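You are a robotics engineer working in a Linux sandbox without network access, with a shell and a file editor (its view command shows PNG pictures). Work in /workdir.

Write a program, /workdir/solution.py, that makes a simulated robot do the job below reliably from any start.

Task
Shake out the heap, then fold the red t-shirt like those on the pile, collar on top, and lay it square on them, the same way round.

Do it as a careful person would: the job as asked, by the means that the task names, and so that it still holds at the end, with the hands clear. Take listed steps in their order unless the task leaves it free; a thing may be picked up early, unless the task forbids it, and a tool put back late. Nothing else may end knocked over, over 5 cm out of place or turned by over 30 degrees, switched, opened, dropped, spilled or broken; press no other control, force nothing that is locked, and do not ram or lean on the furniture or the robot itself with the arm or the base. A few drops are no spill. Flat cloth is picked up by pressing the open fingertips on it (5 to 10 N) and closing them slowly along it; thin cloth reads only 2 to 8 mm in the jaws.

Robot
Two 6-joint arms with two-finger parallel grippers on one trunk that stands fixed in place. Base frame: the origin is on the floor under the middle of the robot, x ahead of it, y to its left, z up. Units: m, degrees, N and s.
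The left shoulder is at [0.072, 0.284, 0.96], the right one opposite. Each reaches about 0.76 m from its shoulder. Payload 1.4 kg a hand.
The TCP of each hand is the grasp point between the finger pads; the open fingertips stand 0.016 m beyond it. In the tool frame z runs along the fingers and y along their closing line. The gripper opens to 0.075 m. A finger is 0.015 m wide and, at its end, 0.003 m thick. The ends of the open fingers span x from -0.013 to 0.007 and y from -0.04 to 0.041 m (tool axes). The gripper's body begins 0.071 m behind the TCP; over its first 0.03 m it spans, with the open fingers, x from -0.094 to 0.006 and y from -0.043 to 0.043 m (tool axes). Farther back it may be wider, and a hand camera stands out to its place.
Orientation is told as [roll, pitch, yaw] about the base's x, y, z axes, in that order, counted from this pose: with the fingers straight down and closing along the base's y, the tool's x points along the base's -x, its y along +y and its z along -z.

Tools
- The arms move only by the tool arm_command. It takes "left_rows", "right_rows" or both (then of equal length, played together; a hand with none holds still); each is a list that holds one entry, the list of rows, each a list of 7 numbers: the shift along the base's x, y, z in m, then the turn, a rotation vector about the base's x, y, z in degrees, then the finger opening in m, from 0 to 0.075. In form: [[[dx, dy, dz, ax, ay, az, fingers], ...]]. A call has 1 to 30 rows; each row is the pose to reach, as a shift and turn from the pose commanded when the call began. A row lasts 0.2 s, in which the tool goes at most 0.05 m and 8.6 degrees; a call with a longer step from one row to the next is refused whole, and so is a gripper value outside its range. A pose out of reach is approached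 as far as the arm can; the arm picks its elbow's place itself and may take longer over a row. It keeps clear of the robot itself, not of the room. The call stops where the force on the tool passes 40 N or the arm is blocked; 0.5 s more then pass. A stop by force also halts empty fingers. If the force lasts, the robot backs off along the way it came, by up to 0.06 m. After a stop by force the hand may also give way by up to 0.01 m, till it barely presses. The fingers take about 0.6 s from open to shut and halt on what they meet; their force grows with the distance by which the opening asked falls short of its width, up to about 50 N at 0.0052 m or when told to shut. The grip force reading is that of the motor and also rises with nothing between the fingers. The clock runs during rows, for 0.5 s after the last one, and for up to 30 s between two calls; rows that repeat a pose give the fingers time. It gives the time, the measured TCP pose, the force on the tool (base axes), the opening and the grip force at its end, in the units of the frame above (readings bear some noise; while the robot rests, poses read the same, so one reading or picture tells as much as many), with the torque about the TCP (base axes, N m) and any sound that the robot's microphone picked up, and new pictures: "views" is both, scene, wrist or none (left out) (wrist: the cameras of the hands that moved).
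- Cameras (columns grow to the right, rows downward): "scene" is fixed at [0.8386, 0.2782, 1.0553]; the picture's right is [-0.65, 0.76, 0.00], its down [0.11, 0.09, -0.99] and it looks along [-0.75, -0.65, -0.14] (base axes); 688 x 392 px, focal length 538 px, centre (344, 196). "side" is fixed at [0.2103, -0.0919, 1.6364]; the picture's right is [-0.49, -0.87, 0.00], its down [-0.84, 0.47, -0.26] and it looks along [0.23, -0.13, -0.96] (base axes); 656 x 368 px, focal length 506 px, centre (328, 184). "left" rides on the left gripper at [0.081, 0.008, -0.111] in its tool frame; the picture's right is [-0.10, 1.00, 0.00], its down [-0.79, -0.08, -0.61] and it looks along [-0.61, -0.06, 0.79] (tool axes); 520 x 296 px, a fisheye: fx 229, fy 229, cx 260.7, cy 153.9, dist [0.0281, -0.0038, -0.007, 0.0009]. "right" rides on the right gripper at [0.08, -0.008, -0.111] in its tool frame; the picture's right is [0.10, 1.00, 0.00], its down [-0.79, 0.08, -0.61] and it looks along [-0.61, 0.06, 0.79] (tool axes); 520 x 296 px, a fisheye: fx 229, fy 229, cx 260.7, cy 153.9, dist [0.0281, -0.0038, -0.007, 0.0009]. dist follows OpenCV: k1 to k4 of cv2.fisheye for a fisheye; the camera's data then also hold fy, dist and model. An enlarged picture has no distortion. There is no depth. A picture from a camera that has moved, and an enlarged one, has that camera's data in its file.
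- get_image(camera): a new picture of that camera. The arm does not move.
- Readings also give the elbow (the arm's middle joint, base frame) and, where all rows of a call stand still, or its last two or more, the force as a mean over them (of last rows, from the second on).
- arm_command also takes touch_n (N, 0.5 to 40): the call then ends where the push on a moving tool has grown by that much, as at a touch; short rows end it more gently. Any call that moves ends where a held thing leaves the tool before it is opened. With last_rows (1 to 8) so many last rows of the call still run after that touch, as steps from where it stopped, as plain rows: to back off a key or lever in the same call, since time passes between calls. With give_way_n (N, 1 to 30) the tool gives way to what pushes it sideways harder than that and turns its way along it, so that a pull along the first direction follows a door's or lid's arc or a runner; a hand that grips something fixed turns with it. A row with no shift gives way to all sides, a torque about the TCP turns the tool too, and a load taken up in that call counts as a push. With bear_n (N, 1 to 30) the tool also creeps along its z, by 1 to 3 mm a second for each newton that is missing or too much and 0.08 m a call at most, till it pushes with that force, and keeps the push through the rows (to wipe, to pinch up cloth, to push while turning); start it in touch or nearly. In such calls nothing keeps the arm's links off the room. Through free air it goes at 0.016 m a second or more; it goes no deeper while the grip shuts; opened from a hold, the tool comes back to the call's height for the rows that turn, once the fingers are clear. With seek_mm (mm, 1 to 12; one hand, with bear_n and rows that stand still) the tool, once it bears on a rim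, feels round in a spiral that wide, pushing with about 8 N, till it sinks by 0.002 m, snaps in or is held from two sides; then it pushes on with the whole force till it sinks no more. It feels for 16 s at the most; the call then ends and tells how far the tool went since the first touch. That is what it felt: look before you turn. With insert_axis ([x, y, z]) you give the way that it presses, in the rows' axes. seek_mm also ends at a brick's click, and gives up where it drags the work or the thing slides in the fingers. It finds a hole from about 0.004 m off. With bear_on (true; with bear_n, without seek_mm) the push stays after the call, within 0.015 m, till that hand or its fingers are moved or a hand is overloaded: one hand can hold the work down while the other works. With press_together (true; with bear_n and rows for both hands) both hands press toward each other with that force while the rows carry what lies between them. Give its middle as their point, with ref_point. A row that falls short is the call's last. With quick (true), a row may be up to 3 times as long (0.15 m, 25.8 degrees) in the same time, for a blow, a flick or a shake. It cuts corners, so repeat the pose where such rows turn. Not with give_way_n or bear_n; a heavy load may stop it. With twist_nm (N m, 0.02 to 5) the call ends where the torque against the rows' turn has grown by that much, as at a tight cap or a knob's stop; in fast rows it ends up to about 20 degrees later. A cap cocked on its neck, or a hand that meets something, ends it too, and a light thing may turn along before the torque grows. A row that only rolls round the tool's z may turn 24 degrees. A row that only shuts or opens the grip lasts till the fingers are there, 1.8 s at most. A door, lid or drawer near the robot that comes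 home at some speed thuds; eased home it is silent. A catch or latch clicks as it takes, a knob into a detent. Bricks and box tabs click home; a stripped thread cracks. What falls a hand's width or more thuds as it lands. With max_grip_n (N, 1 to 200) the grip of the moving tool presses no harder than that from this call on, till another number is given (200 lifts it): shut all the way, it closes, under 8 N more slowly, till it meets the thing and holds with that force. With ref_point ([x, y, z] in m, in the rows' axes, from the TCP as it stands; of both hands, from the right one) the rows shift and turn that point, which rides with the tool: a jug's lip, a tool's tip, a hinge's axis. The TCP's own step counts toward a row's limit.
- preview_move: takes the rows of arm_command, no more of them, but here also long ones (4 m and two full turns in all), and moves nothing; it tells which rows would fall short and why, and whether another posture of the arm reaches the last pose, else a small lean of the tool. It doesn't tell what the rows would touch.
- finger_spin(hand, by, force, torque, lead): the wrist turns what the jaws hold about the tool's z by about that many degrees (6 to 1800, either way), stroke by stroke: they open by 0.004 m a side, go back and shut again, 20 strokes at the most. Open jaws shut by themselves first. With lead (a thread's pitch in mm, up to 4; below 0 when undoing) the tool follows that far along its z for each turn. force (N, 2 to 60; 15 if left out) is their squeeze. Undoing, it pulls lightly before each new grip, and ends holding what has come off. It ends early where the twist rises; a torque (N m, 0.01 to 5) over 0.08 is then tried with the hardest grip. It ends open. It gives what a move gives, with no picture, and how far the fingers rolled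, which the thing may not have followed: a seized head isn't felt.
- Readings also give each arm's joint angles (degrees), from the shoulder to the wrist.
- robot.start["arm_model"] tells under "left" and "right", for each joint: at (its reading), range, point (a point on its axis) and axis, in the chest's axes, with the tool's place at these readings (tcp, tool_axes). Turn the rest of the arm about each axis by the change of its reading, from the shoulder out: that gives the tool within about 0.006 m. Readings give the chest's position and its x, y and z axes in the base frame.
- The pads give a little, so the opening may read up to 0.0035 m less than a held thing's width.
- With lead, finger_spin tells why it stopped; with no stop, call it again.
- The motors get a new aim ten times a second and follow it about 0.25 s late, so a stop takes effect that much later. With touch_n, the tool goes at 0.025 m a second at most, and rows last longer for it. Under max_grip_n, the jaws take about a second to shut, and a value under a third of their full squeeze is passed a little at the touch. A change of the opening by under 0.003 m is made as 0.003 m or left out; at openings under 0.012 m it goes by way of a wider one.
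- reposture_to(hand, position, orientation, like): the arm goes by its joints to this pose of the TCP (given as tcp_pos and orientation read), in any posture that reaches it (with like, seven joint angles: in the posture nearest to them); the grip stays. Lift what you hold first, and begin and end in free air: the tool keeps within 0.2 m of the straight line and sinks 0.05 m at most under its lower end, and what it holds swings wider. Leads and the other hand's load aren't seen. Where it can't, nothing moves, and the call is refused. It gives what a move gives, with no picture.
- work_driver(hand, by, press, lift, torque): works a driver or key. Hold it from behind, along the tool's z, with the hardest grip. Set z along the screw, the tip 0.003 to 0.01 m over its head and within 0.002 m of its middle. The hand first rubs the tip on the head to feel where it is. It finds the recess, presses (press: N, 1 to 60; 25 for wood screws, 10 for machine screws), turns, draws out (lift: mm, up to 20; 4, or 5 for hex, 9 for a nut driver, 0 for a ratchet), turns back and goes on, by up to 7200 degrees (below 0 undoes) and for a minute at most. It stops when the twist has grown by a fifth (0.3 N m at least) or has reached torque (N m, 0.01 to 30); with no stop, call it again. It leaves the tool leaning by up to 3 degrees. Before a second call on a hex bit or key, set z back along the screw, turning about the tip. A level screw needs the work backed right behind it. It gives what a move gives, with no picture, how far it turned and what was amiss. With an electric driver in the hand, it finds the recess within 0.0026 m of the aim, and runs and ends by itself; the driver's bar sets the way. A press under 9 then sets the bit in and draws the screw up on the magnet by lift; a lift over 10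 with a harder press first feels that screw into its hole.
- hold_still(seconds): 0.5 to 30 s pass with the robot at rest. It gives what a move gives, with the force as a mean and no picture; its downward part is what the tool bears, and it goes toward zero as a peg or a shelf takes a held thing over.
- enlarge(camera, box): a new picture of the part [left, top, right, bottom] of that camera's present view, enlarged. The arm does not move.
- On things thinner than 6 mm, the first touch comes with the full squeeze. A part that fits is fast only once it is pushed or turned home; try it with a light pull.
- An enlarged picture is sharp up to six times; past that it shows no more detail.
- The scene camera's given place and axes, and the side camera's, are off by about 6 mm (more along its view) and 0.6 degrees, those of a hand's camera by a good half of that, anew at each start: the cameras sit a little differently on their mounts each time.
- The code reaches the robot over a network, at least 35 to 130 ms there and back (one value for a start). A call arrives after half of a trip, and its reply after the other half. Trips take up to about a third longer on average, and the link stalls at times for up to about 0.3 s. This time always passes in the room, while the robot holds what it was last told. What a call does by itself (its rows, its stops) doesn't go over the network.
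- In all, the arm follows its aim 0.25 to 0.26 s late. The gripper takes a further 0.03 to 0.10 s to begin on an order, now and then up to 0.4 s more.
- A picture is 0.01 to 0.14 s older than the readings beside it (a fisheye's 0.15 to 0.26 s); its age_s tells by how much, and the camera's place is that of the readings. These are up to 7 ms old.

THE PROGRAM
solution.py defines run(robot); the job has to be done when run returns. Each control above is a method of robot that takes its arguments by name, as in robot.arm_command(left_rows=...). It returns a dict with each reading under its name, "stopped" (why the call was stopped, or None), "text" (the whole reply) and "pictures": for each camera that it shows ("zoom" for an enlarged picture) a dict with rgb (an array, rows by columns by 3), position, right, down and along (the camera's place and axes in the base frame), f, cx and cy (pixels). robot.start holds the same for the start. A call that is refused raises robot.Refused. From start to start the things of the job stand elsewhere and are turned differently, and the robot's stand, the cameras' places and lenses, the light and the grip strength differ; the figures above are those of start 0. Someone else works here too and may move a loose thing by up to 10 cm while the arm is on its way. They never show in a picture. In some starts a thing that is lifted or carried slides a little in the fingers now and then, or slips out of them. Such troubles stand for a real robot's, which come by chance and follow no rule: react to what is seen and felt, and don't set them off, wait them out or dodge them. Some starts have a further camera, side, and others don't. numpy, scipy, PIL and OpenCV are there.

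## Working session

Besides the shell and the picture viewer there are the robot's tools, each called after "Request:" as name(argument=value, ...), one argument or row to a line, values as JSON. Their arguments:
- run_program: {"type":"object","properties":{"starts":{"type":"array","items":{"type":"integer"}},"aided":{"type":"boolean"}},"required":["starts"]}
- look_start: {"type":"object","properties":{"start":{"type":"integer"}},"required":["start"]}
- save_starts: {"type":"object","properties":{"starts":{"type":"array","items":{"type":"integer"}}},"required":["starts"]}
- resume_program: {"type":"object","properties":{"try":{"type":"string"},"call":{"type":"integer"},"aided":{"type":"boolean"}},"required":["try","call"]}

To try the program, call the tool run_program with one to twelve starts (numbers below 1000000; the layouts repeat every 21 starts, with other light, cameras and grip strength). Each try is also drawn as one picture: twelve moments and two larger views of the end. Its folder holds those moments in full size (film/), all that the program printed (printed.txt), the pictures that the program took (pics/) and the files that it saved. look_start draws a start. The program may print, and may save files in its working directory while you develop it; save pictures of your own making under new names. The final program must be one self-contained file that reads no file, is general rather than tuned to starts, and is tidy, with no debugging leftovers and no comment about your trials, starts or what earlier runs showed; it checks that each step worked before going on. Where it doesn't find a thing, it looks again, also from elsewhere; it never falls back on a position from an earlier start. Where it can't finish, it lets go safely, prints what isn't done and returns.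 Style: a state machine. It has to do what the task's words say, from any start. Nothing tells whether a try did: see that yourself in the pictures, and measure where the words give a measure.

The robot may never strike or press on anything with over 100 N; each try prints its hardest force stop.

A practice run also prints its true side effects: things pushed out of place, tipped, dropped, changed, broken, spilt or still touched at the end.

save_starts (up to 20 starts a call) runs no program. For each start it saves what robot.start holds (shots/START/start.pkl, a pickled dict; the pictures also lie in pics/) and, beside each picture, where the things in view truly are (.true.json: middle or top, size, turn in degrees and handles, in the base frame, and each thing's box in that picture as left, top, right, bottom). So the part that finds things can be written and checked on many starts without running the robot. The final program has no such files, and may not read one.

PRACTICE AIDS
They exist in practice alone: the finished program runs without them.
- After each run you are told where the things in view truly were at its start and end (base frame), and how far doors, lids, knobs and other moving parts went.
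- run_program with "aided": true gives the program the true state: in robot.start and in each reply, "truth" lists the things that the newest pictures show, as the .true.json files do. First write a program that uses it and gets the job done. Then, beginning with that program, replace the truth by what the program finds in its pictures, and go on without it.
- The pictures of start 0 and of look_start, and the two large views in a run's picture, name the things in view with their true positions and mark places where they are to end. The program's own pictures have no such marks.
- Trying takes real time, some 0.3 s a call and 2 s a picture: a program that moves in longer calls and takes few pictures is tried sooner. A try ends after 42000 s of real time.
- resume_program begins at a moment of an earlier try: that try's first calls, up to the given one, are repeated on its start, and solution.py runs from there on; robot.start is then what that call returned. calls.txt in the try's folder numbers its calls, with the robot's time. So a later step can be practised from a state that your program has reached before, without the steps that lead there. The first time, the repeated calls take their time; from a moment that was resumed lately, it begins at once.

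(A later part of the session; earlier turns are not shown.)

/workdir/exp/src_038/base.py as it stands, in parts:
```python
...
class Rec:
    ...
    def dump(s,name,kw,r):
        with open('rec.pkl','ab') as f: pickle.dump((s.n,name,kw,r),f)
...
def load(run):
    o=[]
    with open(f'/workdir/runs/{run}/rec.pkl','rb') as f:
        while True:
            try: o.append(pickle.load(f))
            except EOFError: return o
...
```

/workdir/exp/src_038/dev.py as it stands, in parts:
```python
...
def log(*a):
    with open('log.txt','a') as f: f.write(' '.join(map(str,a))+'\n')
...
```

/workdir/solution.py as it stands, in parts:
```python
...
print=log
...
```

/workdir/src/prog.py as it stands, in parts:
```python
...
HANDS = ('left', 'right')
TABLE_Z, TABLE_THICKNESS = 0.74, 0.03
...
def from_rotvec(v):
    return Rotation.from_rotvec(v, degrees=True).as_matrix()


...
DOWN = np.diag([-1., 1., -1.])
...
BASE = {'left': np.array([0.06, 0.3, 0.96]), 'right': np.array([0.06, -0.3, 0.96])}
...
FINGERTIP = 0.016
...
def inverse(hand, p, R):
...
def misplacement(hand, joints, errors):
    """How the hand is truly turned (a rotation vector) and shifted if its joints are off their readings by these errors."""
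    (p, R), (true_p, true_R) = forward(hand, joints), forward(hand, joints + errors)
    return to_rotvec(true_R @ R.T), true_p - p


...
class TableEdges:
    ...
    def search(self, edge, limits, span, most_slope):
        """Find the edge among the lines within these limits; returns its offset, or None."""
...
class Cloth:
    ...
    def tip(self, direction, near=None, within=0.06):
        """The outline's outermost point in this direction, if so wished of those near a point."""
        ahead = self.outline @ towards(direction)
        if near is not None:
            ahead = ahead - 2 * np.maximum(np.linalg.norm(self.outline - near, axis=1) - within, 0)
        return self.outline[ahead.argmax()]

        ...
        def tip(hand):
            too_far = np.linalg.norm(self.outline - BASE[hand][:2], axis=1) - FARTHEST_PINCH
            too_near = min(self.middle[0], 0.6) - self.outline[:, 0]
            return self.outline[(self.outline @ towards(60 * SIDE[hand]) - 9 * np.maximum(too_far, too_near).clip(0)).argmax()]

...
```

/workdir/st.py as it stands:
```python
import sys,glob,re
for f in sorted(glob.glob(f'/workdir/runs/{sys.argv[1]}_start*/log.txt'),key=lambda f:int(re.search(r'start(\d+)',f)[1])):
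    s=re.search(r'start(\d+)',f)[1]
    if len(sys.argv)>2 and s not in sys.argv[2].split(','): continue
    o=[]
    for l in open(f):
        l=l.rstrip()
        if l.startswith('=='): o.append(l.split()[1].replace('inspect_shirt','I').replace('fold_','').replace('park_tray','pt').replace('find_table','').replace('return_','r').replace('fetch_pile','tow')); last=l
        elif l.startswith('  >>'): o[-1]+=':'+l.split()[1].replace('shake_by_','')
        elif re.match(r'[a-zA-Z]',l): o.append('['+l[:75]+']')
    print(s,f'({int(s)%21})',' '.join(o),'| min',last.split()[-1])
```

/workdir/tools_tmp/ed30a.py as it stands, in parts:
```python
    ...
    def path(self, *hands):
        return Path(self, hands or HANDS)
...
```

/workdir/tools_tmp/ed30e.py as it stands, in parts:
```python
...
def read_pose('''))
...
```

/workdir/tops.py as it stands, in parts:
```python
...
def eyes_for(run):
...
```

```bash
cd /workdir; python3 /tmp/p40.py; python3 - <<'E'
import pickle,numpy as np
for d in pickle.load(open('/tmp/pushes38.pkl','rb')):
    print(d['spec'],d['k'],'face %4.0f roll %3.0f ahead %.2f aside %+.3f turn %+3.0f offs %+.3f | before gap %+3.0f side %+3.0f ang %+3.0f | after gap %+3.0f side %+3.0f ang %+3.0f | yawerr %+.1f'%(d['face'],d['roll'],d['ahead'],d['aside'],np.degrees(d['turn']),d['offset'],1000*(d['r0'][0]-d['depth']),1000*(d['r0'][1]+d['offset']),d['a0'],1000*(d['r1'][0]-d['depth']),1000*(d['r1'][1]+d['offset']),d['a1'],d['yawerr']),d['end'].round(2))
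E
```

```text
{'aside': np.float64(0.473)} rms 0.0102 max 0.025
{'aside': np.float64(0.457), 'turn': np.float64(-0.022)} rms 0.0096 max 0.023
{'aside': np.float64(0.439), 'turn': np.float64(-0.014), 'yaw*ahead': np.float64(0.528)} rms 0.0093 max 0.021
{'aside': np.float64(0.475), 'turn': np.float64(-0.011), 'yaw*ahead': np.float64(0.338), 'a0': np.float64(0.027)} rms 0.0092 max 0.021
{'aside': np.float64(0.485), 'turn': np.float64(-0.009), 'yaw*ahead': np.float64(0.421), 'a0': np.float64(0.022), 'ahead': np.float64(0.015), 'r180': np.float64(-0.03)} rms 0.0088 max 0.025
angle
{'yaw': np.float64(0.869)} rms 3.2599 max 12.776
{'yaw': np.float64(0.804), 'one': np.float64(-1.004), 'turn': np.float64(-5.719), 'slip': np.float64(1.674)} rms 3.1023 max 11.486
gap
{'one': np.float64(0.0)} rms 0.0111 max 0.035
{'one': np.float64(0.004), 'turn': np.float64(0.032), 'r': np.float64(-0.005)} rms 0.0093 max 0.020
{'one': np.float64(0.013), 'turn': np.float64(0.028), 'r': np.float64(0.004), 'gap0': np.float64(-0.362), 'ahead': np.float64(-0.076)} rms 0.0079 max 0.016
-0.40>-0.23 -0.37>-0.09 -0.33>-0.18 -0.32>-0.17 -0.32>-0.10 -0.24>-0.10 -0.23>-0.14 -0.18>-0.09 -0.16>-0.05 -0.14>-0.06 -0.14>-0.04 -0.13>-0.08 -0.11>-0.08 -0.09>-0.06 -0.08>0.00 -0.08>0.02 -0.07>0.04 -0.07>-0.03 -0.07>-0.04 -0.05>0.03 -0.04>-0.03 -0.04>0.02 -0.00>-0.01 0.05>-0.01 0.07>0.03 0.08>-0.01 0.09>0.07 0.10>0.15 0.10>0.03 0.11>0.14 0.13>0.04 0.14>0.10 0.16>0.03 0.18>0.15 0.18>0.02 0.19>0.06 0.22>-0.02 0.22>0.25 0.27>0.09 0.33>0.07 0.36>0.25 0.44>0.26
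{'clip': np.float64(1.017), 'turn': np.float64(-0.019), 'yaw*ahead': np.float64(0.432)} rms 0.0116 max 0.031
{'clip': np.float64(0.753), 'turn': np.float64(-0.015), 'yaw*ahead': np.float64(0.457)} rms 0.0110 max 0.029
{'clip': np.float64(0.627), 'turn': np.float64(-0.013), 'yaw*ahead': np.float64(0.517)} rms 0.0107 max 0.027
{'clip': np.float64(0.565), 'turn': np.float64(-0.013), 'yaw*ahead': np.float64(0.548)} rms 0.0102 max 0.025
038:224 0 face  -90 roll 180 ahead 0.28 aside +0.050 turn  +2 offs -0.017 | before gap  +8 side  +4 ang  +0 | after gap  -8 side  -2 ang  +1 | yawerr +0.5 [ 0.48 -0.49  3.77]
038:224 1 face  -90 roll   0 ahead 0.16 aside -0.012 turn -13 offs +0.020 | before gap  +8 side  +5 ang  +0 | after gap  -5 side +21 ang  +4 | yawerr +0.7 [ 0.45 -0.63 -9.18]
038:224 2 face  -90 roll   0 ahead 0.11 aside -0.005 turn  -9 offs +0.017 | before gap  +8 side  +4 ang  +0 | after gap  +8 side +13 ang  +4 | yawerr +0.8 [  0.45  -0.73 -14.04]
038:225 0 face  -90 roll 180 ahead 0.25 aside -0.001 turn  -1 offs +0.001 | before gap -10 side  -7 ang  -5 | after gap  -7 side  -6 ang  +0 | yawerr +0.8 [ 0.47 -0.48  8.9 ]
038:225 1 face  -90 roll   0 ahead 0.18 aside -0.012 turn  -2 offs +0.008 | before gap -10 side  -7 ang  -5 | after gap  +1 side +13 ang  -0 | yawerr +0.7 [ 0.5  -0.66 12.94]
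038:225 2 face  -90 roll   0 ahead 0.08 aside -0.017 turn  +1 offs +0.016 | before gap -10 side  -7 ang  -5 | after gap  +5 side +13 ang  -1 | yawerr +0.7 [ 0.53 -0.74 19.58]
038:232 0 face  -90 roll 180 ahead 0.24 aside -0.090 turn  -1 offs +0.030 | before gap  -4 side  -8 ang  -3 | after gap  -4 side +51 ang  -4 | yawerr -4.0 [ 0.38 -0.48  8.12]
038:232 1 face  -90 roll   0 ahead 0.19 aside -0.026 turn  +8 offs +0.004 | before gap  -4 side  -8 ang  -3 | after gap  -4 side  -3 ang  -3 | yawerr -3.4 [ 0.45 -0.66 14.66]
038:232 2 face  -90 roll   0 ahead 0.08 aside -0.017 turn  +7 offs +0.003 | before gap  -4 side  -8 ang  -3 | after gap  +4 side  +2 ang  -3 | yawerr -3.1 [ 0.46 -0.74 21.16]
038:233 0 face  -90 roll 180 ahead 0.30 aside +0.039 turn  -7 offs -0.008 | before gap  -7 side  -4 ang  -4 | after gap  -4 side -21 ang  +3 | yawerr +3.4 [ 0.48 -0.52  0.3 ]
038:233 1 face  -90 roll   0 ahead 0.23 aside -0.016 turn -33 offs +0.029 | before gap  -6 side  -5 ang  -4 | after gap -29 side  +8 ang  +4 | yawerr +2.9 [  0.41  -0.74 -26.27]
038:233 2 face   -0 roll   0 ahead 0.15 aside -0.050 turn -10 offs +0.029 | before gap  -4 side  +6 ang  -4 | after gap  +8 side +33 ang  +5 | yawerr +2.9 [  0.55  -0.84 -28.92]
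038:234 0 face  -90 roll 180 ahead 0.29 aside +0.053 turn  +1 offs -0.015 | before gap  +2 side  -2 ang  -1 | after gap  -9 side -35 ang  -2 | yawerr +1.4 [ 0.51 -0.5   6.62]
038:234 1 face  -90 roll   0 ahead 0.18 aside -0.024 turn +19 offs -0.006 | before gap  +2 side  -2 ang  -1 | after gap  -4 side +18 ang  +2 | yawerr +1.4 [ 0.5  -0.67 25.86]
038:234 2 face  -90 roll   0 ahead 0.14 aside -0.034 turn  -1 offs +0.020 | before gap  +1 side  -3 ang  -1 | after gap  -3 side +19 ang  +1 | yawerr +1.8 [ 0.56 -0.8  28.76]
038:239 0 face  -90 roll 180 ahead 0.27 aside -0.037 turn  -1 offs +0.012 | before gap  +2 side  +1 ang  +0 | after gap -14 side +28 ang  +2 | yawerr +2.3 [ 0.39 -0.5   0.4 ]
038:239 1 face  -90 roll   0 ahead 0.11 aside -0.007 turn -11 offs +0.022 | before gap  +2 side  +1 ang  +0 | after gap -14 side  +7 ang  +2 | yawerr +2.2 [ 0.4  -0.58 -8.54]
038:239 2 face  -90 roll   0 ahead 0.08 aside +0.003 turn -11 offs +0.020 | before gap  +2 side  +1 ang  +0 | after gap -14 side  +9 ang  +4 | yawerr +2.2 [  0.4   -0.64 -18.18]
038:239 3 face  -90 roll   0 ahead 0.02 aside -0.003 turn  -4 offs +0.044 | before gap  +2 side  +1 ang  +0 | after gap  +2 side  +3 ang  +0 | yawerr +2.2 [  0.4   -0.65 -18.82]
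038:240 0 face  -90 roll 180 ahead 0.28 aside +0.028 turn  +8 offs -0.013 | before gap  +2 side  -4 ang  +4 | after gap -12 side -21 ang  +1 | yawerr +1.1 [ 0.46 -0.5   5.45]
038:240 1 face  -90 roll   0 ahead 0.18 aside +0.063 turn -23 offs -0.010 | before gap  +2 side  -4 ang  +4 | after gap -14 side -21 ang  -1 | yawerr +1.2 [  0.48  -0.67 -20.41]
038:240 2 face    0 roll   0 ahead 0.16 aside +0.007 turn  +0 offs -0.005 | before gap  -4 side  -2 ang  +4 | after gap -13 side  -9 ang  +2 | yawerr +1.6 [  0.61  -0.71 -24.75]
038:241 0 face  -90 roll 180 ahead 0.24 aside +0.044 turn -16 offs -0.004 | before gap  -1 side  -5 ang  +2 | after gap -12 side -45 ang  -1 | yawerr -0.0 [  0.45  -0.47 -14.99]
038:241 1 face  -90 roll 180 ahead 0.27 aside +0.098 turn  -0 offs -0.030 | before gap  -2 side  -5 ang  +2 | after gap -10 side -50 ang  -9 | yawerr -0.1 [  0.42  -0.73 -18.26]
038:241 2 face  -90 roll   0 ahead 0.04 aside +0.017 turn  +7 offs -0.046 | before gap  -1 side  -5 ang  +2 | after gap  -5 side  -9 ang  +3 | yawerr -0.2 [  0.38  -0.76 -22.35]
038:241 3 face   -0 roll   0 ahead 0.06 aside -0.012 turn +13 offs -0.014 | before gap  -5 side  +1 ang  +2 | after gap  -8 side +38 ang +21 | yawerr -0.6 [ 0.43 -0.78 -8.18]
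038:241 4 face  -90 roll   0 ahead 0.05 aside +0.006 turn -11 offs +0.023 | before gap  -1 side  -5 ang  +2 | after gap  -5 side -37 ang  -8 | yawerr -0.7 [ 0.45 -0.79 -0.25]
038:241 5 face    0 roll   0 ahead 0.13 aside +0.003 turn  +3 offs -0.006 | before gap  -5 side  +1 ang  +2 | after gap -51 side  +7 ang +11 | yawerr -0.6 [ 0.55 -0.81 -7.18]
038:241 6 face   -0 roll   0 ahead 0.05 aside -0.008 turn  -7 offs +0.026 | before gap  -5 side  +1 ang  +2 | after gap -33 side  +9 ang +10 | yawerr -0.5 [ 0.55 -0.8  -5.41]
038:241 7 face   -0 roll   0 ahead 0.03 aside -0.003 turn  -7 offs +0.026 | before gap  -5 side  +1 ang  +2 | after gap  +8 side  +5 ang +10 | yawerr -0.5 [ 0.55 -0.8  -3.87]
038:243 0 face  -90 roll 180 ahead 0.22 aside +0.016 turn  +2 offs -0.008 | before gap  -0 side  -1 ang  +0 | after gap +11 side -17 ang  -2 | yawerr +1.6 [ 0.44 -0.45  5.04]
038:243 1 face  -90 roll   0 ahead 0.18 aside -0.008 turn  +1 offs +0.003 | before gap  -1 side  -1 ang  +0 | after gap +12 side +12 ang  +3 | yawerr +1.1 [ 0.43 -0.64  3.39]
038:243 2 face  -90 roll   0 ahead 0.04 aside -0.014 turn +16 offs -0.034 | before gap  -0 side  -1 ang  +0 | after gap +27 side  +8 ang  +1 | yawerr +0.4 [ 0.44 -0.7  22.24]
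038:245 0 face  -90 roll 180 ahead 0.21 aside +0.068 turn  -6 offs -0.024 | before gap  +8 side  +9 ang  -2 | after gap  -7 side -44 ang  -2 | yawerr +1.0 [ 0.49 -0.43 -1.05]
038:245 1 face  -90 roll   0 ahead 0.22 aside +0.025 turn  -2 offs -0.008 | before gap  +7 side  +9 ang  -2 | after gap  -7 side +16 ang  +1 | yawerr +0.8 [ 0.45 -0.64 -2.97]
038:245 2 face  -90 roll   0 ahead 0.10 aside +0.001 turn -14 offs +0.022 | before gap  +8 side  +9 ang  -2 | after gap  +2 side +19 ang  +0 | yawerr +1.5 [  0.45  -0.73 -13.86]
038:246 0 face  -90 roll   0 ahead 0.29 aside -0.051 turn  +1 offs +0.014 | before gap  -9 side  +7 ang -11 | after gap  -3 side +35 ang  +0 | yawerr +1.2 [ 0.46 -0.52 20.34]
038:246 1 face  -90 roll   0 ahead 0.13 aside -0.041 turn  -7 offs +0.035 | before gap -10 side  +8 ang -11 | after gap  -5 side +37 ang  -1 | yawerr +1.0 [ 0.52 -0.65 24.73]
038:246 2 face  -90 roll   0 ahead 0.10 aside -0.044 turn -17 offs +0.043 | before gap -10 side  +8 ang -11 | after gap  +3 side +44 ang  +1 | yawerr +1.0 [ 0.56 -0.75 18.71]
038:254 0 face  -90 roll 180 ahead 0.28 aside +0.026 turn -11 offs -0.002 | before gap  -0 side  -7 ang  +2 | after gap  -4 side  -5 ang  +3 | yawerr +3.2 [  0.42  -0.5  -10.54]
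038:254 1 face  -90 roll   0 ahead 0.24 aside +0.032 turn  -6 offs -0.007 | before gap  +0 side  -6 ang  +2 | after gap -17 side  -8 ang  -0 | yawerr +2.8 [  0.4   -0.74 -15.67]
038:254 2 face   -0 roll   0 ahead 0.11 aside -0.018 turn -13 offs +0.028 | before gap  -7 side  +0 ang  +2 | after gap  -1 side +15 ang  +8 | yawerr +2.9 [  0.5   -0.79 -30.78]
038:254 3 face   -0 roll   0 ahead 0.07 aside -0.024 turn  -5 offs +0.028 | before gap  -7 side  +1 ang  +2 | after gap  +5 side +18 ang  +9 | yawerr +2.9 [  0.56  -0.83 -29.99]
037:191 0 face  -90 roll 180 ahead 0.19 aside -0.015 turn -18 offs +0.022 | before gap  -9 side  +1 ang  -6 | after gap  +4 side +22 ang  +4 | yawerr +3.4 [ 0.41 -0.42 -8.33]
037:191 1 face  -90 roll   0 ahead 0.20 aside +0.020 turn -15 offs +0.003 | before gap -10 side  +0 ang  -6 | after gap  +2 side +15 ang  +0 | yawerr +2.9 [  0.43  -0.64 -13.43]
037:191 2 face  -90 roll   0 ahead 0.13 aside +0.029 turn  -3 offs -0.016 | before gap -11 side  +0 ang  -6 | after gap  +5 side  +8 ang  -0 | yawerr +3.0 [  0.45  -0.79 -10.62]
037:191 3 face    0 roll   0 ahead 0.09 aside +0.006 turn -25 offs +0.028 | before gap  -1 side +12 ang  -6 | after gap  +7 side +19 ang  +3 | yawerr +3.0 [  0.54  -0.83 -29.27]
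037:198 0 face  -90 roll 180 ahead 0.26 aside +0.040 turn -10 offs -0.007 | before gap  +4 side -11 ang  +5 | after gap  -3 side -39 ang  +1 | yawerr +1.4 [ 0.46 -0.48 -7.2 ]
037:198 1 face  -90 roll   0 ahead 0.19 aside +0.084 turn -10 offs -0.030 | before gap  +4 side -12 ang  +5 | after gap  -8 side -45 ang  +2 | yawerr +1.2 [  0.46  -0.67 -20.52]
037:198 2 face  -90 roll   0 ahead 0.02 aside +0.010 turn  +4 offs -0.046 | before gap  +3 side -14 ang  +5 | after gap +10 side -23 ang  +1 | yawerr +1.4 [  0.44  -0.68 -19.19]
037:198 3 face    0 roll   0 ahead 0.18 aside +0.050 turn  +0 offs -0.029 | before gap -13 side  -2 ang  +5 | after gap  -2 side -34 ang  +0 | yawerr +1.8 [  0.61  -0.71 -23.3 ]
037:211 0 face  -90 roll 180 ahead 0.14 aside +0.032 turn  -1 offs -0.017 | before gap  -3 side -11 ang  -0 | after gap  +4 side -50 ang  -4 | yawerr -4.2 [ 0.48 -0.36  5.92]
037:211 1 face  -90 roll   0 ahead 0.27 aside -0.024 turn  +7 offs +0.003 | before gap  -3 side -10 ang  -0 | after gap +13 side -13 ang  -4 | yawerr -3.7 [ 0.44 -0.65  8.97]
037:211 2 face  -90 roll   0 ahead 0.09 aside -0.002 turn +15 offs -0.026 | before gap  -5 side -12 ang  -1 | after gap +23 side  -7 ang  -3 | yawerr -3.2 [ 0.46 -0.75 21.09]
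037:222 0 face  -90 roll 180 ahead 0.29 aside -0.032 turn  -0 offs +0.010 | before gap  -3 side -10 ang  -2 | after gap  +6 side  +2 ang -10 | yawerr +1.3 [ 0.41 -0.53  4.2 ]
037:222 1 face  -90 roll   0 ahead 0.11 aside +0.007 turn  +7 offs -0.017 | before gap  -4 side -10 ang  -2 | after gap +12 side -13 ang  -6 | yawerr +0.6 [ 0.43 -0.64  3.6 ]
037:222 2 face  -90 roll   0 ahead 0.04 aside -0.008 turn +22 offs -0.046 | before gap  -5 side -11 ang  -1 | after gap +35 side -18 ang -10 | yawerr +0.2 [ 0.43 -0.7  20.93]
037:201 0 face  -90 roll 180 ahead 0.22 aside -0.051 turn  +1 offs +0.019 | before gap  -8 side  -8 ang  -9 | after gap  +8 side +15 ang  -2 | yawerr +1.4 [ 0.42 -0.46 12.96]
037:201 1 face  -90 roll   0 ahead 0.20 aside -0.080 turn  +1 offs +0.033 | before gap  -9 side  -8 ang  -9 | after gap  +1 side +27 ang -13 | yawerr +0.3 [ 0.44 -0.68 20.78]
037:204 0 face  -90 roll 180 ahead 0.20 aside -0.009 turn  +7 offs -0.002 | before gap  -8 side  -7 ang  -3 | after gap  +1 side  -3 ang  +1 | yawerr +0.2 [ 0.46 -0.42 16.75]
037:204 1 face  -90 roll   0 ahead 0.21 aside -0.067 turn  -1 offs +0.027 | before gap -10 side  -7 ang  -3 | after gap  +8 side +25 ang  +1 | yawerr +0.2 [ 0.48 -0.65 20.45]
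037:204 2 face  -90 roll   0 ahead 0.08 aside -0.023 turn  -5 offs +0.034 | before gap -11 side  -9 ang  -4 | after gap +16 side  +9 ang  -1 | yawerr +0.3 [ 0.53 -0.74 19.56]
```

```bash
cd /workdir; python3 - <<'E'
import glob,re
rows=[]
for f in glob.glob('runs/03[4-8]_start*/log.txt'):
    run,s=re.search(r'(\d+)_start(\d+)',f).groups(); t=open(f).read().split('\n')
    h=[l for l in t if '> fold_hem' in l]; p=[l for l in t if '> swing_round' in l]; b=[l for l in t if 'body' in l and 'half 0.1' in l]
    if not p: continue
    num=lambda l:[float(x) for x in re.findall(r'-?\d+\.?\d*(?:e[-+]\d+)?',l)]
    P=num(p[-1].split('Box')[1]); B=num(b[-1].replace('np.float64',''))
    rows.append((int(s)%21,run,s,P[:5],B[:8]))
for r in sorted(rows): print(r[0],r[1],r[2],'parcel',r[3],'collar %.3f'%(r[3][0]+r[3][3]/2),'| body',r[4])
E
```

```text
0 034 126 parcel [0.52, -0.007, 0.711, 0.212, 0.193] collar 0.626 | body [0.318, 0.005, 0.148, 0.154, 0.412, -0.001, 0.2, 0.183]
0 036 168 parcel [0.525, -0.004, -6.252, 0.215, 0.167] collar 0.633 | body [0.333, 0.02, -3.354, 0.156, 0.403, 0.003, 0.176, 0.182]
1 034 127 parcel [0.526, 0.007, 1.056, 0.2, 0.171] collar 0.626 | body [0.312, 0.003, -1.819, 0.157, 0.413, 0.019, 0.225, 0.231]
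1 037 190 parcel [0.525, 0.003, 2.306, 0.195, 0.172] collar 0.623 | body [0.309, -0.005, 1.247, 0.155, 0.408, 0.021, 0.236, 0.227]
1 037 211 parcel [0.539, 0.011, 3.63, 0.199, 0.172] collar 0.639 | body [0.303, 0.005, -1.357, 0.157, 0.416, 0.02, 0.249, 0.231]
1 038 232 parcel [0.527, 0.003, 0.387, 0.198, 0.174] collar 0.626 | body [0.307, -0.001, -1.544, 0.155, 0.409, 0.012, 0.204, 0.234]
2 036 170 parcel [0.528, 0.018, 3.458, 0.206, 0.171] collar 0.631 | body [0.476, 0.063, -21.952, 0.193, 0.264, -0.102, -0.008, 0.203]
2 037 191 parcel [0.532, 0.024, 2.256, 0.2, 0.171] collar 0.632 | body [0.315, 0.007, -1.328, 0.156, 0.411, 0.022, 0.249, 0.221]
2 038 233 parcel [0.527, 0.019, 10.12, 0.202, 0.175] collar 0.628 | body [0.307, -0.003, 3.276, 0.157, 0.408, 0.022, 0.215, 0.228]
2 038 254 parcel [0.53, 0.017, 1.691, 0.201, 0.169] collar 0.631 | body [0.307, 0.007, -2.208, 0.156, 0.413, 0.015, 0.211, 0.223]
3 037 192 parcel [0.537, 0.003, 4.732, 0.2, 0.176] collar 0.637 | body [0.305, -0.006, 0.2, 0.157, 0.413, 0.012, 0.2, 0.234]
3 038 234 parcel [0.528, 0.002, 0.975, 0.203, 0.184] collar 0.630 | body [0.304, -0.007, 1.83, 0.157, 0.413, 0.002, 0.202, 0.206]
4 034 130 parcel [0.532, -0.018, -2.754, 0.208, 0.192] collar 0.636 | body [0.376, -0.005, 0.356, 0.156, 0.412, -0.013, 0.192, 0.187]
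4 036 172 parcel [0.529, 0.001, 3.548, 0.21, 0.16] collar 0.634 | body [0.365, -0.011, 1.121, 0.158, 0.412, 0.004, 0.212, 0.181]
7 034 133 parcel [0.526, -0.024, -2.305, 0.199, 0.195] collar 0.626 | body [0.316, -0.002, -1.411, 0.157, 0.411, -0.001, 0.205, 0.199]
7 036 175 parcel [0.525, 0.005, 0.694, 0.216, 0.171] collar 0.633 | body [0.309, 0.004, 3.202, 0.152, 0.41, 0.007, 0.198, 0.182]
8 034 134 parcel [0.526, 0.015, 0.914, 0.202, 0.171] collar 0.627 | body [0.308, 0.002, -0.884, 0.156, 0.416, 0.008, 0.206, 0.199]
8 036 176 parcel [0.528, 0.008, -0.017, 0.21, 0.162] collar 0.633 | body [0.309, 0.001, -1.846, 0.156, 0.41, -0.004, 0.202, 0.204]
8 037 197 parcel [0.533, 0.02, 0.393, 0.198, 0.175] collar 0.632 | body [0.307, 0.017, -1.74, 0.157, 0.416, 0.012, 0.194, 0.223]
8 038 239 parcel [0.535, 0.007, -0.549, 0.204, 0.166] collar 0.637 | body [0.305, -0.002, 0.292, 0.157, 0.413, 0.01, 0.2, 0.24]
9 034 135 parcel [0.531, 0.004, 4.079, 0.207, 0.168] collar 0.635 | body [0.307, -0.007, 0.697, 0.156, 0.414, 0.021, 0.217, 0.229]
9 036 177 parcel [0.518, 0.018, 5.595, 0.202, 0.164] collar 0.619 | body [0.311, 0.001, -0.186, 0.154, 0.411, 0.021, 0.205, 0.229]
9 037 198 parcel [0.534, 0.009, 2.965, 0.199, 0.179] collar 0.634 | body [0.314, -0.004, 1.667, 0.156, 0.415, 0.008, 0.194, 0.239]
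9 037 219 parcel [0.536, 0.018, 5.491, 0.199, 0.172] collar 0.636 | body [0.307, 0.001, -1.207, 0.156, 0.413, 0.024, 0.217, 0.23]
9 038 240 parcel [0.522, 0.022, 7.808, 0.2, 0.175] collar 0.622 | body [0.304, -0.008, 3.02, 0.157, 0.41, 0.019, 0.206, 0.229]
10 034 136 parcel [0.531, 0.006, 9.113, 0.194, 0.18] collar 0.628 | body [0.374, 0.011, -0.233, 0.156, 0.408, 0.008, 0.21, 0.234]
10 036 178 parcel [0.525, -0.005, -0.417, 0.202, 0.174] collar 0.626 | body [0.379, -0.002, 2.316, 0.154, 0.407, 0.01, 0.193, 0.231]
10 037 199 parcel [0.53, 0.007, 2.588, 0.2, 0.188] collar 0.630 | body [0.368, 0.001, -0.034, 0.158, 0.413, 0.01, 0.191, 0.221]
10 038 241 parcel [0.524, 0.021, 4.239, 0.204, 0.174] collar 0.626 | body [0.382, 0.014, 0.649, 0.158, 0.416, 0.009, 0.193, 0.237]
11 036 179 parcel [0.527, 0.014, 4.573, 0.203, 0.179] collar 0.629 | body [0.321, 0.005, 1.795, 0.156, 0.411, 0.012, 0.188, 0.238]
12 034 138 parcel [0.525, 0.026, 6.73, 0.21, 0.169] collar 0.630 | body [0.308, 0.007, 1.523, 0.158, 0.412, 0.024, 0.226, 0.225]
12 037 201 parcel [0.546, 0.018, 11.141, 0.201, 0.17] collar 0.647 | body [0.312, -0.007, 2.016, 0.155, 0.41, 0.023, 0.213, 0.228]
12 037 222 parcel [0.542, 0.018, 16.859, 0.206, 0.178] collar 0.645 | body [0.31, 0.0, 2.584, 0.156, 0.412, 0.021, 0.24, 0.227]
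12 038 243 parcel [0.525, 0.029, 6.56, 0.198, 0.19] collar 0.624 | body [0.309, 0.005, 0.469, 0.157, 0.406, 0.008, 0.219, 0.227]
13 034 139 parcel [0.526, -0.006, 3.786, 0.208, 0.176] collar 0.630 | body [0.312, -0.003, 1.535, 0.153, 0.412, -0.005, 0.205, 0.187]
13 036 181 parcel [0.531, 0.013, 10.178, 0.2, 0.167] collar 0.631 | body [0.319, -0.001, 1.821, 0.155, 0.411, 0.014, 0.203, 0.19]
14 036 182 parcel [0.527, -0.023, -1.007, 0.214, 0.164] collar 0.634 | body [0.302, -0.015, -0.181, 0.157, 0.417, 0.003, 0.203, 0.241]
14 037 203 parcel [0.534, -0.002, 7.058, 0.194, 0.163] collar 0.631 | body [0.31, 0.008, -0.628, 0.153, 0.406, 0.002, 0.19, 0.19]
14 038 224 parcel [0.533, -0.009, -4.91, 0.218, 0.177] collar 0.642 | body [0.313, -0.01, -0.367, 0.157, 0.412, 0.006, 0.201, 0.235]
14 038 245 parcel [0.526, -0.012, -1.403, 0.216, 0.176] collar 0.634 | body [0.308, -0.007, 0.532, 0.155, 0.413, 0.007, 0.212, 0.241]
15 037 204 parcel [0.541, 0.019, 9.286, 0.197, 0.172] collar 0.640 | body [0.309, -0.0, 1.248, 0.156, 0.412, 0.017, 0.224, 0.231]
15 038 225 parcel [0.533, 0.022, 5.304, 0.199, 0.168] collar 0.633 | body [0.305, -0.002, 1.637, 0.156, 0.414, 0.02, 0.207, 0.228]
15 038 246 parcel [0.53, 0.017, 1.491, 0.198, 0.166] collar 0.629 | body [0.303, 0.004, -1.089, 0.156, 0.409, 0.021, 0.232, 0.225]
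16 036 184 parcel [0.523, 0.005, 6.504, 0.203, 0.174] collar 0.625 | body [0.314, -0.005, 3.455, 0.155, 0.409, 0.004, 0.216, 0.197]
17 034 143 parcel [0.525, -0.043, -7.889, 0.212, 0.183] collar 0.631 | body [0.322, -0.018, -4.616, 0.156, 0.412, -0.001, 0.215, 0.156]
18 034 144 parcel [0.521, 0.017, 5.229, 0.198, 0.183] collar 0.620 | body [0.409, 0.025, -7.969, 0.184, 0.332, 0.009, 0.202, 0.184]
20 034 146 parcel [0.522, -0.003, 3.137, 0.207, 0.179] collar 0.626 | body [0.328, -0.006, -1.764, 0.156, 0.414, 0.005, 0.198, 0.18]
```

```bash
cd /workdir; cat tops.py | head -40; cat /tmp/h44.py; grep -A9 'fold_hem' runs/038_start224/log.txt | cut -c1-200; grep -A9 'fold_hem' runs/038_start234/log.txt | cut -c1-200
```

```text
"""tops.py RUN[:calls] ... [-w half] : top views of the surveys around the red cloth -> view/a.jpg"""
import sys,os; sys.path.insert(0,'/workdir/src')
from dev import *
from prog import *
def eyes_for(run):
    E=Eyes(None); L=load(run)
    if L[0][3]['t']>1: B=load(os.environ.get('BASE','031')+run[3:]); E.calibrate(B[0][3]); E.calibrate(B[1][3]); return E,L,0
    E.calibrate(L[0][3]); k=0
    for n,_,kw,r in L[1:]:
        if not r.get('pictures'): continue
        ok=E.corner is not None; E.calibrate(r); k=n
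        if ok: break
    return E,L,k
def surveys(run,calls=None):
    E,L,k=eyes_for(run); S=[(n,r) for n,name,_,r in L if n>k and name=='arm_command' and 'right' in r.get('pictures',{})]
    if calls: S=[s for c in calls for s in([S[c]] if c<0 else [s for s in S if s[0]==c])]
    for n,r in S: yield n,E,E.survey(r,'right')
if __name__=='__main__':
    a=sys.argv[1:]; o=dict(w=.3,c=6,z=CLOTH_Z,p=.0025)
    while a[0].startswith('-'): o[a[0][1]]=float(a[1]); a=a[2:]
    ims=[]
    for spec in a:
        run,*c=spec.split(':')
        for n,E,v in surveys(run,c and [int(x) for x in c[0].split(',')]):
            cl=find_cloth(E,v); x,y=(cl.points.min(0)+cl.points.max(0))/2 if cl else (.5,0); w=o['w']
            im=picture(E.top(v,o['z'],(x-w,x+w,y-w,y+w),o['p'])); cv2.putText(im,f"{run.replace('_start',':')} #{n} {x:.2f},{y:.2f}",(2,11),0,.38,(255,0,0),1); ims.append(im)
    if os.path.exists('view/a.jpg'): os.remove('view/a.jpg')
    sheet(ims,int(o['c']))
"""h44.py RUN N,N cols: half fold result"""
import sys,cv2,numpy as np,re
sys.path.insert(0,'/workdir')
from tops import *
num=lambda l:[float(x) for x in re.findall(r'-?\d+\.?\d*(?:e[-+]\d+)?',l)]
run=sys.argv[1]; ims=[]
for s in sys.argv[2].split(','):
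    R=f'{run}_start{s}'; L=load(R); n=0; st=''; offs={}
    for l in open(f'/workdir/runs/{R}/log.txt'):
        if l.startswith('#'): n=int(l[1:].split()[0])
        if l.startswith('=='): st=l.split()[1]; first=n
        if '> fold_hem_to_collar' in l: a=num(l)
        m=re.match(r'\s+offset (\w+)',l)
        if m and st=='fold_in_half': offs[m[1]]=num(l)[3:5]; hover=n
        if 'find_cloth' in l and st=='turn_round': break
    (_,E,v),=surveys(R,[n]); c=Cloth(E,v,.754); P=find_parcel(c.top).turned_to(0); neck=c.neck(P.moved([P.half[0]-LENGTH,0])).origin
    r=L[hover+1][3]; r2=L[hover+2][3]
    print(s,'hem %.3f edge %.3f'%(a[0],a[3]),'neck',neck,'fold %.3f P %.3f'%(P.origin[0]-P.half[0],2*P.half[0]),'off',[round(1000*offs[h][0]) for h in HANDS],'press dx',[round(1000*(r[h+'_tcp_pos'][0]-a[0])) for h in HANDS],'w',[round(1000*r2[h+'_gripper_width'],1) for h in HANDS])
    x,y=P.origin; t=E.top(v,.754,(x-.125,x+.135,y-.115,y+.115),.0009); g=np.log(t.rgb.mean(2)); g=g-cv2.GaussianBlur(np.where(t.coloured(*RED)>0,g,np.median(g[t.coloured(*RED)>0])).astype(np.float32),(0,0),25); im=cv2.cvtColor(np.clip(140+500*g,0,255).astype(np.uint8)[::-1,::-1],cv2.COLOR_GRAY2BGR)
    cv2.putText(im,s,(2,11),0,.4,(255,0,0),1); ims.append(im)
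sheet(ims,int(sys.argv[3]))
  > fold_hem_to_collar . . Frame([ 0.305 -0.013  0.862]) 0.190
#55 t176.0 12s | l [0.314 0.053 0.809] F[-1  2  1] w45.5 g0 | r [ 0.32  -0.086  0.804] F[1 0 2] w45.5 g0 
    offset left [0.317 0.053 0.742] [-0.002  0.   ]
    offset right [ 0.319 -0.075  0.742] [0.007 0.001]
#56 t178.4 41s | l [0.324 0.043 0.768] F[-1  2  8] w45.2 g0 | r [ 0.333 -0.079  0.758] F[-2 -2  6] w45.2 g0 
#57 t181.3 98s | l [0.316 0.049 0.774] F[ 1 -1 -2] w4.4 g16 | r [ 0.328 -0.083  0.767] F[ 2  1 -1] w4.7 g58 
#58 t187.7 212s | l [0.531 0.148 0.889] F[ 7 -2  0] w30.4 g0 | r [ 0.534 -0.167  0.89 ] F[8 0 1] w30.4 g0 
== turn_round call 58 t 188 min 44
#59 t191.3 11s | l [0.385 0.344 1.209] F[ 0  0 -1] w0.0 g44 | r [ 0.368 -0.06   1.342] F[3 1 4] w0.0 g45 
    find_cloth . . -> area 0.039 len 0.234 hem 0.00
  > fold_hem_to_collar . . Frame([ 0.291 -0.014  2.629]) 0.248
#49 t173.6 11s | l [0.295 0.072 0.804] F[-3  3  2] w44.5 g0 | r [ 0.305 -0.084  0.806] F[ 0 -1  0] w45.4 g0 
    offset left [0.301 0.055 0.742] [0.004 0.   ]
    offset right [ 0.305 -0.073  0.742] [0.004 0.   ]
#50 t176.1 32s | l [0.31  0.063 0.754] F[-1  1  4] w44.5 g0 | r [ 0.314 -0.078  0.755] F[-2 -1  6] w45.4 g0 
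#51 t183.7 257s | l [0.302 0.067 0.766] F[ 2 -1 -3] w5.0 g6 | r [ 0.309 -0.082  0.767] F[ 4  2 -2] w4.0 g18 
#52 t190.5 223s | l [0.617 0.093 0.837] F[ 6 -2  0] w29.8 g0 | r [ 0.62  -0.072  0.835] F[0 1 1] w30.0 g0 
#53 t191.7 3s | l [0.531 0.174 0.878] F[ 5 -2 -1] w29.8 g0 | r [ 0.53  -0.153  0.878] F[ 4  1 -2] w30.0 g0 
== turn_round call 53 t 192 min 52
#54 t195.4 11s | l [0.373 0.355 1.201] F[ 0  0 -2] w0.0 g39 | r [ 0.371 -0.059  1.342] F[2 0 2] w0.0 g40 
```

```bash
cd /workdir; cat > /tmp/h45.py <<'E'
import sys; sys.path.insert(0,'/workdir')
from tops import *
num=lambda l:[float(x) for x in re.findall(r'-?\d+\.?\d*(?:e[-+]\d+)?',l)]
for s in sys.argv[2].split(','):
    R=f'{sys.argv[1]}_start{s}'; E,L,_=eyes_for(R); n=0; st=''
    for l in open(f'/workdir/runs/{R}/log.txt'):
        if l.startswith('#'): n=int(l[1:].split()[0])
        if l.startswith('=='): st=l.split()[1]
        if '> fold_hem_to_collar' in l: a=num(l); n0=n
        if '> swing_round' in l: P=num(l.split('Box')[1]); break
    aim={h:read_pose(L[0][3],h) for h in HANDS}; rows={h:[] for h in HANDS}
    for k,name,kw,r in L[1:n]:
        if name=='reposture_to':
            aim[kw['hand']]=np.array(kw['position']),Rotation.from_euler('xyz',kw['orientation'],degrees=True).as_matrix()@DOWN
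        if name!='arm_command': continue
        for h in HANDS:
            if h+'_rows' in kw:
                q=[(aim[h][0]+w[:3],from_rotvec(w[3:6])@aim[h][1],w[6]) for w in kw[h+'_rows'][0]]
                aim[h]=q[-1][:2] if not(r['stopped'] or 'out of reach' in r['text']) else read_pose(r,h)
                if k>n0+3: rows[h]+=q
    o=f'{s} P {P[3]:.3f} fold {P[0]-P[3]/2:.3f}'
    for h in HANDS:
        i=next(i for i,q in enumerate(rows[h]) if q[2]>0.02); j=max(range(i,len(rows[h])),key=lambda j:rows[h][j][0][0])
        for k in(i-1,j):
            p,Rr,_=rows[h][k]; J=inverse(h,p,Rr); tr,sh=misplacement(h,J,E.joint_errors[h]); z=from_rotvec(tr)@Rr; tip=p+sh+FINGERTIP*z[:,2]
            o+=f' | {h[0]} {tip[0]:.3f} {tip[1]:+.3f} {tip[2]:.3f} tilt {np.degrees(np.arcsin(z[2,1]*np.sign(z[0,1]))):+.0f}'
    print(o)
E
python3 /tmp/h45.py 038 224,245,225,232,233,234,239,240,241,243,246,254
```

```text
224 P 0.218 fold 0.424 | l 0.577 +0.071 0.764 tilt -0 | l 0.627 +0.070 0.760 tilt +12 | r 0.588 -0.072 0.773 tilt +3 | r 0.635 -0.070 0.771 tilt +15
245 P 0.216 fold 0.418 | l 0.585 +0.068 0.763 tilt +3 | l 0.626 +0.070 0.760 tilt +12 | r 0.586 -0.071 0.773 tilt +3 | r 0.631 -0.071 0.771 tilt +15
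225 P 0.199 fold 0.433 | l 0.588 +0.090 0.773 tilt -3 | l 0.633 +0.093 0.771 tilt +9 | r 0.586 -0.048 0.769 tilt +8 | r 0.631 -0.044 0.767 tilt +17
232 P 0.198 fold 0.428 | l 0.593 +0.083 0.771 tilt +4 | l 0.640 +0.083 0.770 tilt +16 | r 0.584 -0.055 0.770 tilt +2 | r 0.627 -0.056 0.767 tilt +11
233 P 0.202 fold 0.426 | l 0.574 +0.108 0.769 tilt -4 | l 0.619 +0.115 0.766 tilt +5 | r 0.590 -0.033 0.766 tilt +11 | r 0.633 -0.027 0.763 tilt +20
234 P 0.203 fold 0.426 | l 0.594 +0.075 0.778 tilt +6 | l 0.633 +0.078 0.777 tilt +15 | r 0.588 -0.062 0.776 tilt +8 | r 0.633 -0.061 0.775 tilt +17
239 P 0.204 fold 0.433 | l 0.597 +0.073 0.769 tilt +4 | l 0.634 +0.075 0.767 tilt +13 | r 0.583 -0.065 0.778 tilt +7 | r 0.628 -0.065 0.777 tilt +19
240 P 0.200 fold 0.422 | l 0.581 +0.102 0.775 tilt -0 | l 0.624 +0.108 0.774 tilt +9 | r 0.587 -0.044 0.770 tilt +9 | r 0.631 -0.038 0.768 tilt +21
241 P 0.204 fold 0.422 | l 0.585 +0.092 0.774 tilt +1 | l 0.630 +0.094 0.772 tilt +13 | r 0.585 -0.050 0.773 tilt +7 | r 0.630 -0.048 0.772 tilt +19
243 P 0.198 fold 0.426 | l 0.579 +0.115 0.775 tilt -3 | l 0.624 +0.120 0.773 tilt +9 | r 0.581 -0.044 0.763 tilt +7 | r 0.626 -0.039 0.760 tilt +19
246 P 0.198 fold 0.431 | l 0.588 +0.084 0.773 tilt -0 | l 0.633 +0.084 0.770 tilt +12 | r 0.578 -0.055 0.770 tilt +6 | r 0.623 -0.054 0.767 tilt +15
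254 P 0.201 fold 0.429 | l 0.588 +0.083 0.769 tilt +2 | l 0.637 +0.082 0.766 tilt +14 | r 0.579 -0.057 0.766 tilt +5 | r 0.624 -0.057 0.763 tilt +14
```

```bash
cd /workdir; cat > /tmp/z39.py <<'E'
import sys,glob; sys.path.insert(0,'/workdir')
from tops import *
num=lambda l:[float(x) for x in re.findall(r'-?\d+\.?\d*(?:e[-+]\d+)?',l)]
out=[]
for R in sorted(glob.glob('/workdir/runs/038_*')+glob.glob('/workdir/runs/037_*')):
    if not os.path.exists(R+'/rec.pkl'): continue
    R=R.split('/')[-1]; E,L,_=eyes_for(R); n=0; st=''
    for l in open(f'/workdir/runs/{R}/log.txt'):
        if l.startswith('#'): n=int(l[1:].split()[0])
        if l.startswith('=='): st=l.split()[1]
        m=re.match(r'\s+offset (\w+)',l)
        if m and n+1<len(L) and L[n+1][1]=='arm_command':
            h=m[1]; r=L[n+1][3]; p,Rr=read_pose(r,h); J=np.delete(r[h+'_joint angles'],2); tr,sh=misplacement(h,J,E.joint_errors[h])
            low=min((p+Rr@[0,s*r[h+'_gripper_width']/2,FINGERTIP])[2] for s in(1,-1))
            d=min((sh+from_rotvec(tr)@Rr@[0,s*r[h+'_gripper_width']/2,FINGERTIP]+p)[2] for s in(1,-1))-low
            out.append((R,st,h,low-TABLE_Z,d,np.linalg.norm((p-BASE[h])[:2])))
pickle.dump(out,open('/tmp/z39.pkl','wb'))
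for st in sorted({o[1] for o in out}):
  for h in HANDS:
    a=np.array([o[3:] for o in out if o[1]==st and o[2]==h])
    if len(a)>5: b=np.polyfit(a[:,1],a[:,0],1); print(st,h,len(a),'slope %.2f icpt %.4f rms %.4f (raw %.4f) model sd %.4f'%(*b,(a[:,0]-np.polyval(b,a[:,1])).std(),a[:,0].std(),a[:,1].std()))
for R in sorted({o[0] for o in out}): print(R,' '.join('%s%s %+.0f/%+.0f'%(o[1][:7],o[2][0],1000*o[3],-1000*o[4]) for o in out if o[0]==R and o[1] in('fold_in_half','stack')))
E
python3 /tmp/z39.py
```

```text
fold_in_half left 24 slope -0.73 icpt 0.0053 rms 0.0010 (raw 0.0040) model sd 0.0053
fold_in_half right 24 slope -0.72 icpt 0.0057 rms 0.0008 (raw 0.0040) model sd 0.0054
fold_left left 24 slope -0.38 icpt 0.0055 rms 0.0012 (raw 0.0033) model sd 0.0079
fold_left right 24 slope -0.21 icpt 0.0060 rms 0.0010 (raw 0.0016) model sd 0.0064
fold_right left 24 slope -0.00 icpt 0.0055 rms 0.0010 (raw 0.0010) model sd 0.0053
fold_right right 24 slope -0.40 icpt 0.0046 rms 0.0010 (raw 0.0034) model sd 0.0083
inspect_shirt left 49 slope -0.84 icpt 0.0074 rms 0.0085 (raw 0.0108) model sd 0.0080
inspect_shirt right 49 slope 0.06 icpt 0.0024 rms 0.0050 (raw 0.0050) model sd 0.0034
stack left 27 slope -0.57 icpt 0.0045 rms 0.0008 (raw 0.0033) model sd 0.0057
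stack right 27 slope -0.45 icpt 0.0029 rms 0.0006 (raw 0.0023) model sd 0.0050
turn_round right 25 slope -0.42 icpt 0.0085 rms 0.0007 (raw 0.0024) model sd 0.0056
037_start190 fold_inl +7/+3 fold_inr +8/+2 stackl +5/+3 stackr +4/+2
037_start191 fold_inl +8/+4 fold_inr +11/+8 stackl +6/+4 stackr +5/+6
037_start192 fold_inl +0/-6 fold_inr +2/-5 stackl +2/-5 stackr +1/-5
037_start197 fold_inl +10/+3 fold_inr +0/-7 stackl +8/+3 stackr -0/-6
037_start198 fold_inl +2/-4 fold_inr +7/+2 stackl +6/-2 stackr +5/+2
037_start199 fold_inl +3/-3 fold_inr +5/-2 stackl +2/-2 stackr +2/-2
037_start201 fold_inl +2/-3 fold_inr +14/+12 stackl +3/-2 stackr +8/+11 stackl +3/-2 stackr +9/+10
037_start203 fold_inl +12/+11 fold_inr +5/-2 stackl +11/+12 stackr +2/-1
037_start204 fold_inl +7/+1 fold_inr +8/+4 stackl +4/-1 stackr +4/+4
037_start211 fold_inl +7/+2 fold_inr +9/+2 stackl +6/+2 stackr +4/+1 stackl +5/+2 stackr +3/+1
037_start219 fold_inl +2/-3 fold_inr +7/+2 stackl +5/-2 stackr +4/+2
037_start222 fold_inl +2/-3 fold_inr +12/+12 stackl +2/-2 stackr +6/+10
038_start224 fold_inl +14/+12 fold_inr +4/-1 stackl +13/+15 stackr +3/-1
038_start225 fold_inl +6/-2 fold_inr +8/+3 stackl +2/-3 stackr +4/+3
038_start232 fold_inl +6/+1 fold_inr +9/+2 stackl +6/+2 stackr +5/+3
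038_start233 fold_inl +9/+5 fold_inr +10/+7 stackl +7/+5 stackr +6/+7
038_start234 fold_inl +0/-8 fold_inr +2/-4 stackl +0/-9 stackr +1/-5
038_start239 fold_inl +8/+3 fold_inr -0/-7 stackl +7/+4 stackr -1/-8
038_start240 fold_inl +2/-4 fold_inr +7/+2 stackl +3/-4 stackr +5/+3 stackl +3/-4 stackr +5/+3
038_start241 fold_inl +3/-3 fold_inr +4/-1 stackl +2/-3 stackr +1/-2
038_start243 fold_inl +1/-4 fold_inr +14/+11 stackl +1/-4 stackr +8/+10
038_start245 fold_inl +14/+12 fold_inr +4/-1 stackl +13/+15 stackr +2/-0
038_start246 fold_inl +7/-1 fold_inr +8/+3 stackl +3/-2 stackr +4/+3
038_start254 fold_inl +8/+4 fold_inr +12/+8 stackl +6/+5 stackr +6/+8
```

```bash
cd /workdir; for r in 031 034 036 037; do echo $r; python3 st.py $r | sed -e 's/turn_round check_turn.*|/... |/' -e 's/\[inspect_shirt: /[/g' | cut -c1-330; done
```

```text
031
105 (0)  pt pt I:ends I:hem I:turn_over [stopped in row 7 (left hand): the force on the tool passed i] I [stopped in row 3 (left hand): the force on the tool passed i] [freeing the hands: stopped in row 7 (left hand): the force on the tool pass] I:turn_over I:hem I left right in_half ... | min 165
106 (1)  pt pt I:ends I:hem I left right in_half ... | min 162
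108 (3)  pt pt I:ends I:hem I left right in_half ... | min 136
109 (4)  pt pt pt I:ends I:hem I:turn_over I:hem I left right [starting over: a side is not folded straight] I:ends I:hem I left right in_half ... | min 163
110 (5)  pt pt pt I:ends I:hem I:turn_over I:hem I left right in_half ... | min 166
111 (6)  pt pt I:ends I:hem I:turn_over I:hem I:hem I:ends I left right in_half ... | min 161
112 (7)  pt pt I:ends I:hem I:turn_over I:hem I left right in_half [starting over: a side is not folded straight] I:ends I:ends I:hem I:ends I:hem I:ends I:ends I | min 166
115 (10)  pt pt pt I:ends I:hem I left right in_half ... | min 166
116 (11)  pt pt I:ends I:hem I:turn_over I:hem I:hem I left right in_half [fold_in_half: stopped in row 4 (right hand): the held thing left the tool; ] in_half [starting over: a side is not folded straight] I:ends I:hem I left right in_half turn_round | min 165
119 (14)  pt pt I:ends I:hem I left right in_half ... | min 148
121 (16)  pt pt I:ends I:hem I:turn_over I:hem I:hem I:ends I:hem I left right in_half ... | min 162
125 (20)  pt pt I:ends I:hem I:turn_over I:hem I:hem I:ends I:hem I left right in_half ... | min 162
034
126 (0)  pt pt I:ends I:hem I:turn_over I:ends I:hem I left right in_half ... | min 117
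127 (1)  pt pt I:ends I:hem I left right in_half ... | min 93
130 (4)  pt pt pt I:ends I:hem I:turn_over I:hem I:ends I:hem I left right in_half ... | min 133
133 (7)  pt pt I:ends I:hem I:turn_over I:ends I left right in_half ... | min 114
134 (8)  pt pt I:ends [left hand out of reach, approached as far as the arm can: ro] I:ends I:hem I left right in_half ... | min 92
135 (9)  pt pt I:ends I:hem I left right in_half ... | min 104
136 (10)  pt pt pt I:ends I:hem I left right in_half ... | min 107
138 (12)  pt pt I:ends I:hem I left right in_half ... | min 102
139 (13)  pt pt I:ends I:hem I:turn_over I:hem I:ends I:hem I left right in_half ... | min 120
143 (17)  pt pt I:ends I:hem I:turn_over I:ends I:ends I left right in_half ... | min 155
144 (18)  pt pt pt I:ends I:hem I:turn_over I:ends I:hem I:ends I:hem I left right in_half ... | min 170
146 (20)  pt pt I:ends I:hem I:turn_over I:hem I left right in_half ... | min 120
036
168 (0)  pt pt I:ends I:hem I:turn_over I:ends I:ends I left right in_half in_half ... | min 118
170 (2)  pt pt I:ends I:hem I left right in_half ... | min 165
172 (4)  pt pt pt I:ends I:hem I:turn_over I:ends I:hem I:hem I:ends I:hem I left right in_half ... | min 135
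175 (7)  pt pt I:ends [left hand out of reach, approached as far as the arm can: ro] I:ends I:hem I:turn_over I:ends I:hem I left right in_half ... | min 118
176 (8)  pt pt I:ends I:hem I left right in_half ... | min 163
177 (9)  pt pt I:ends I:hem I left right in_half ... | min 87
178 (10)  pt pt pt I:ends I:hem I left right in_half ... | min 97
179 (11)  pt pt I:ends I:hem I:turn_over I:ends I:hem I:ends I:hem I left right in_half ... | min 140
181 (13)  pt pt I:ends I:hem I:turn_over I:ends I:ends I:ends I:hem I left right in_half ... | min 124
182 (14)  pt pt I:ends I:hem I left right in_half ... | min 87
184 (16)  pt pt I:ends I:hem I:turn_over I:ends I left right in_half ... | min 109
186 (18)  pt pt pt I:ends I:hem I:ends I:hem I:ends I:hem I:ends I:hem I:ends I:hem I:ends:move_to_middle I:ends I:ends I:hem I:turn_over I:ends I:hem I:ends I:hem I | min 163
037
190 (1)  pt pt I:ends I:hem I left right in_half ... | min 98
191 (2)  pt pt I:ends I:hem I left right in_half turn_round [turn_round: stopped in row 4 (right hand): the held thing left the tool; th] ... | min 104
192 (3)  pt pt I:ends I:hem I left right in_half ... | min 97
197 (8)  pt pt I:ends I:hem I left right in_half ... | min 100
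198 (9)  pt pt I:ends I:hem I left right in_half ... | min 104
199 (10)  pt pt pt I:ends I:hem I left right in_half ... | min 100
201 (12)  pt pt I:ends I:hem I left right in_half ... | min 105
203 (14)  pt pt I:ends I:hem I left right in_half ... | min 103
204 (15)  pt pt I:ends I:hem I left right in_half ... | min 99
211 (1)  pt pt I:ends I:hem I left right in_half ... | min 102
219 (9)  pt pt I:ends I:hem I left right in_half ... | min 95
222 (12)  pt pt I:ends I:hem I left right in_half ... | min 105
```

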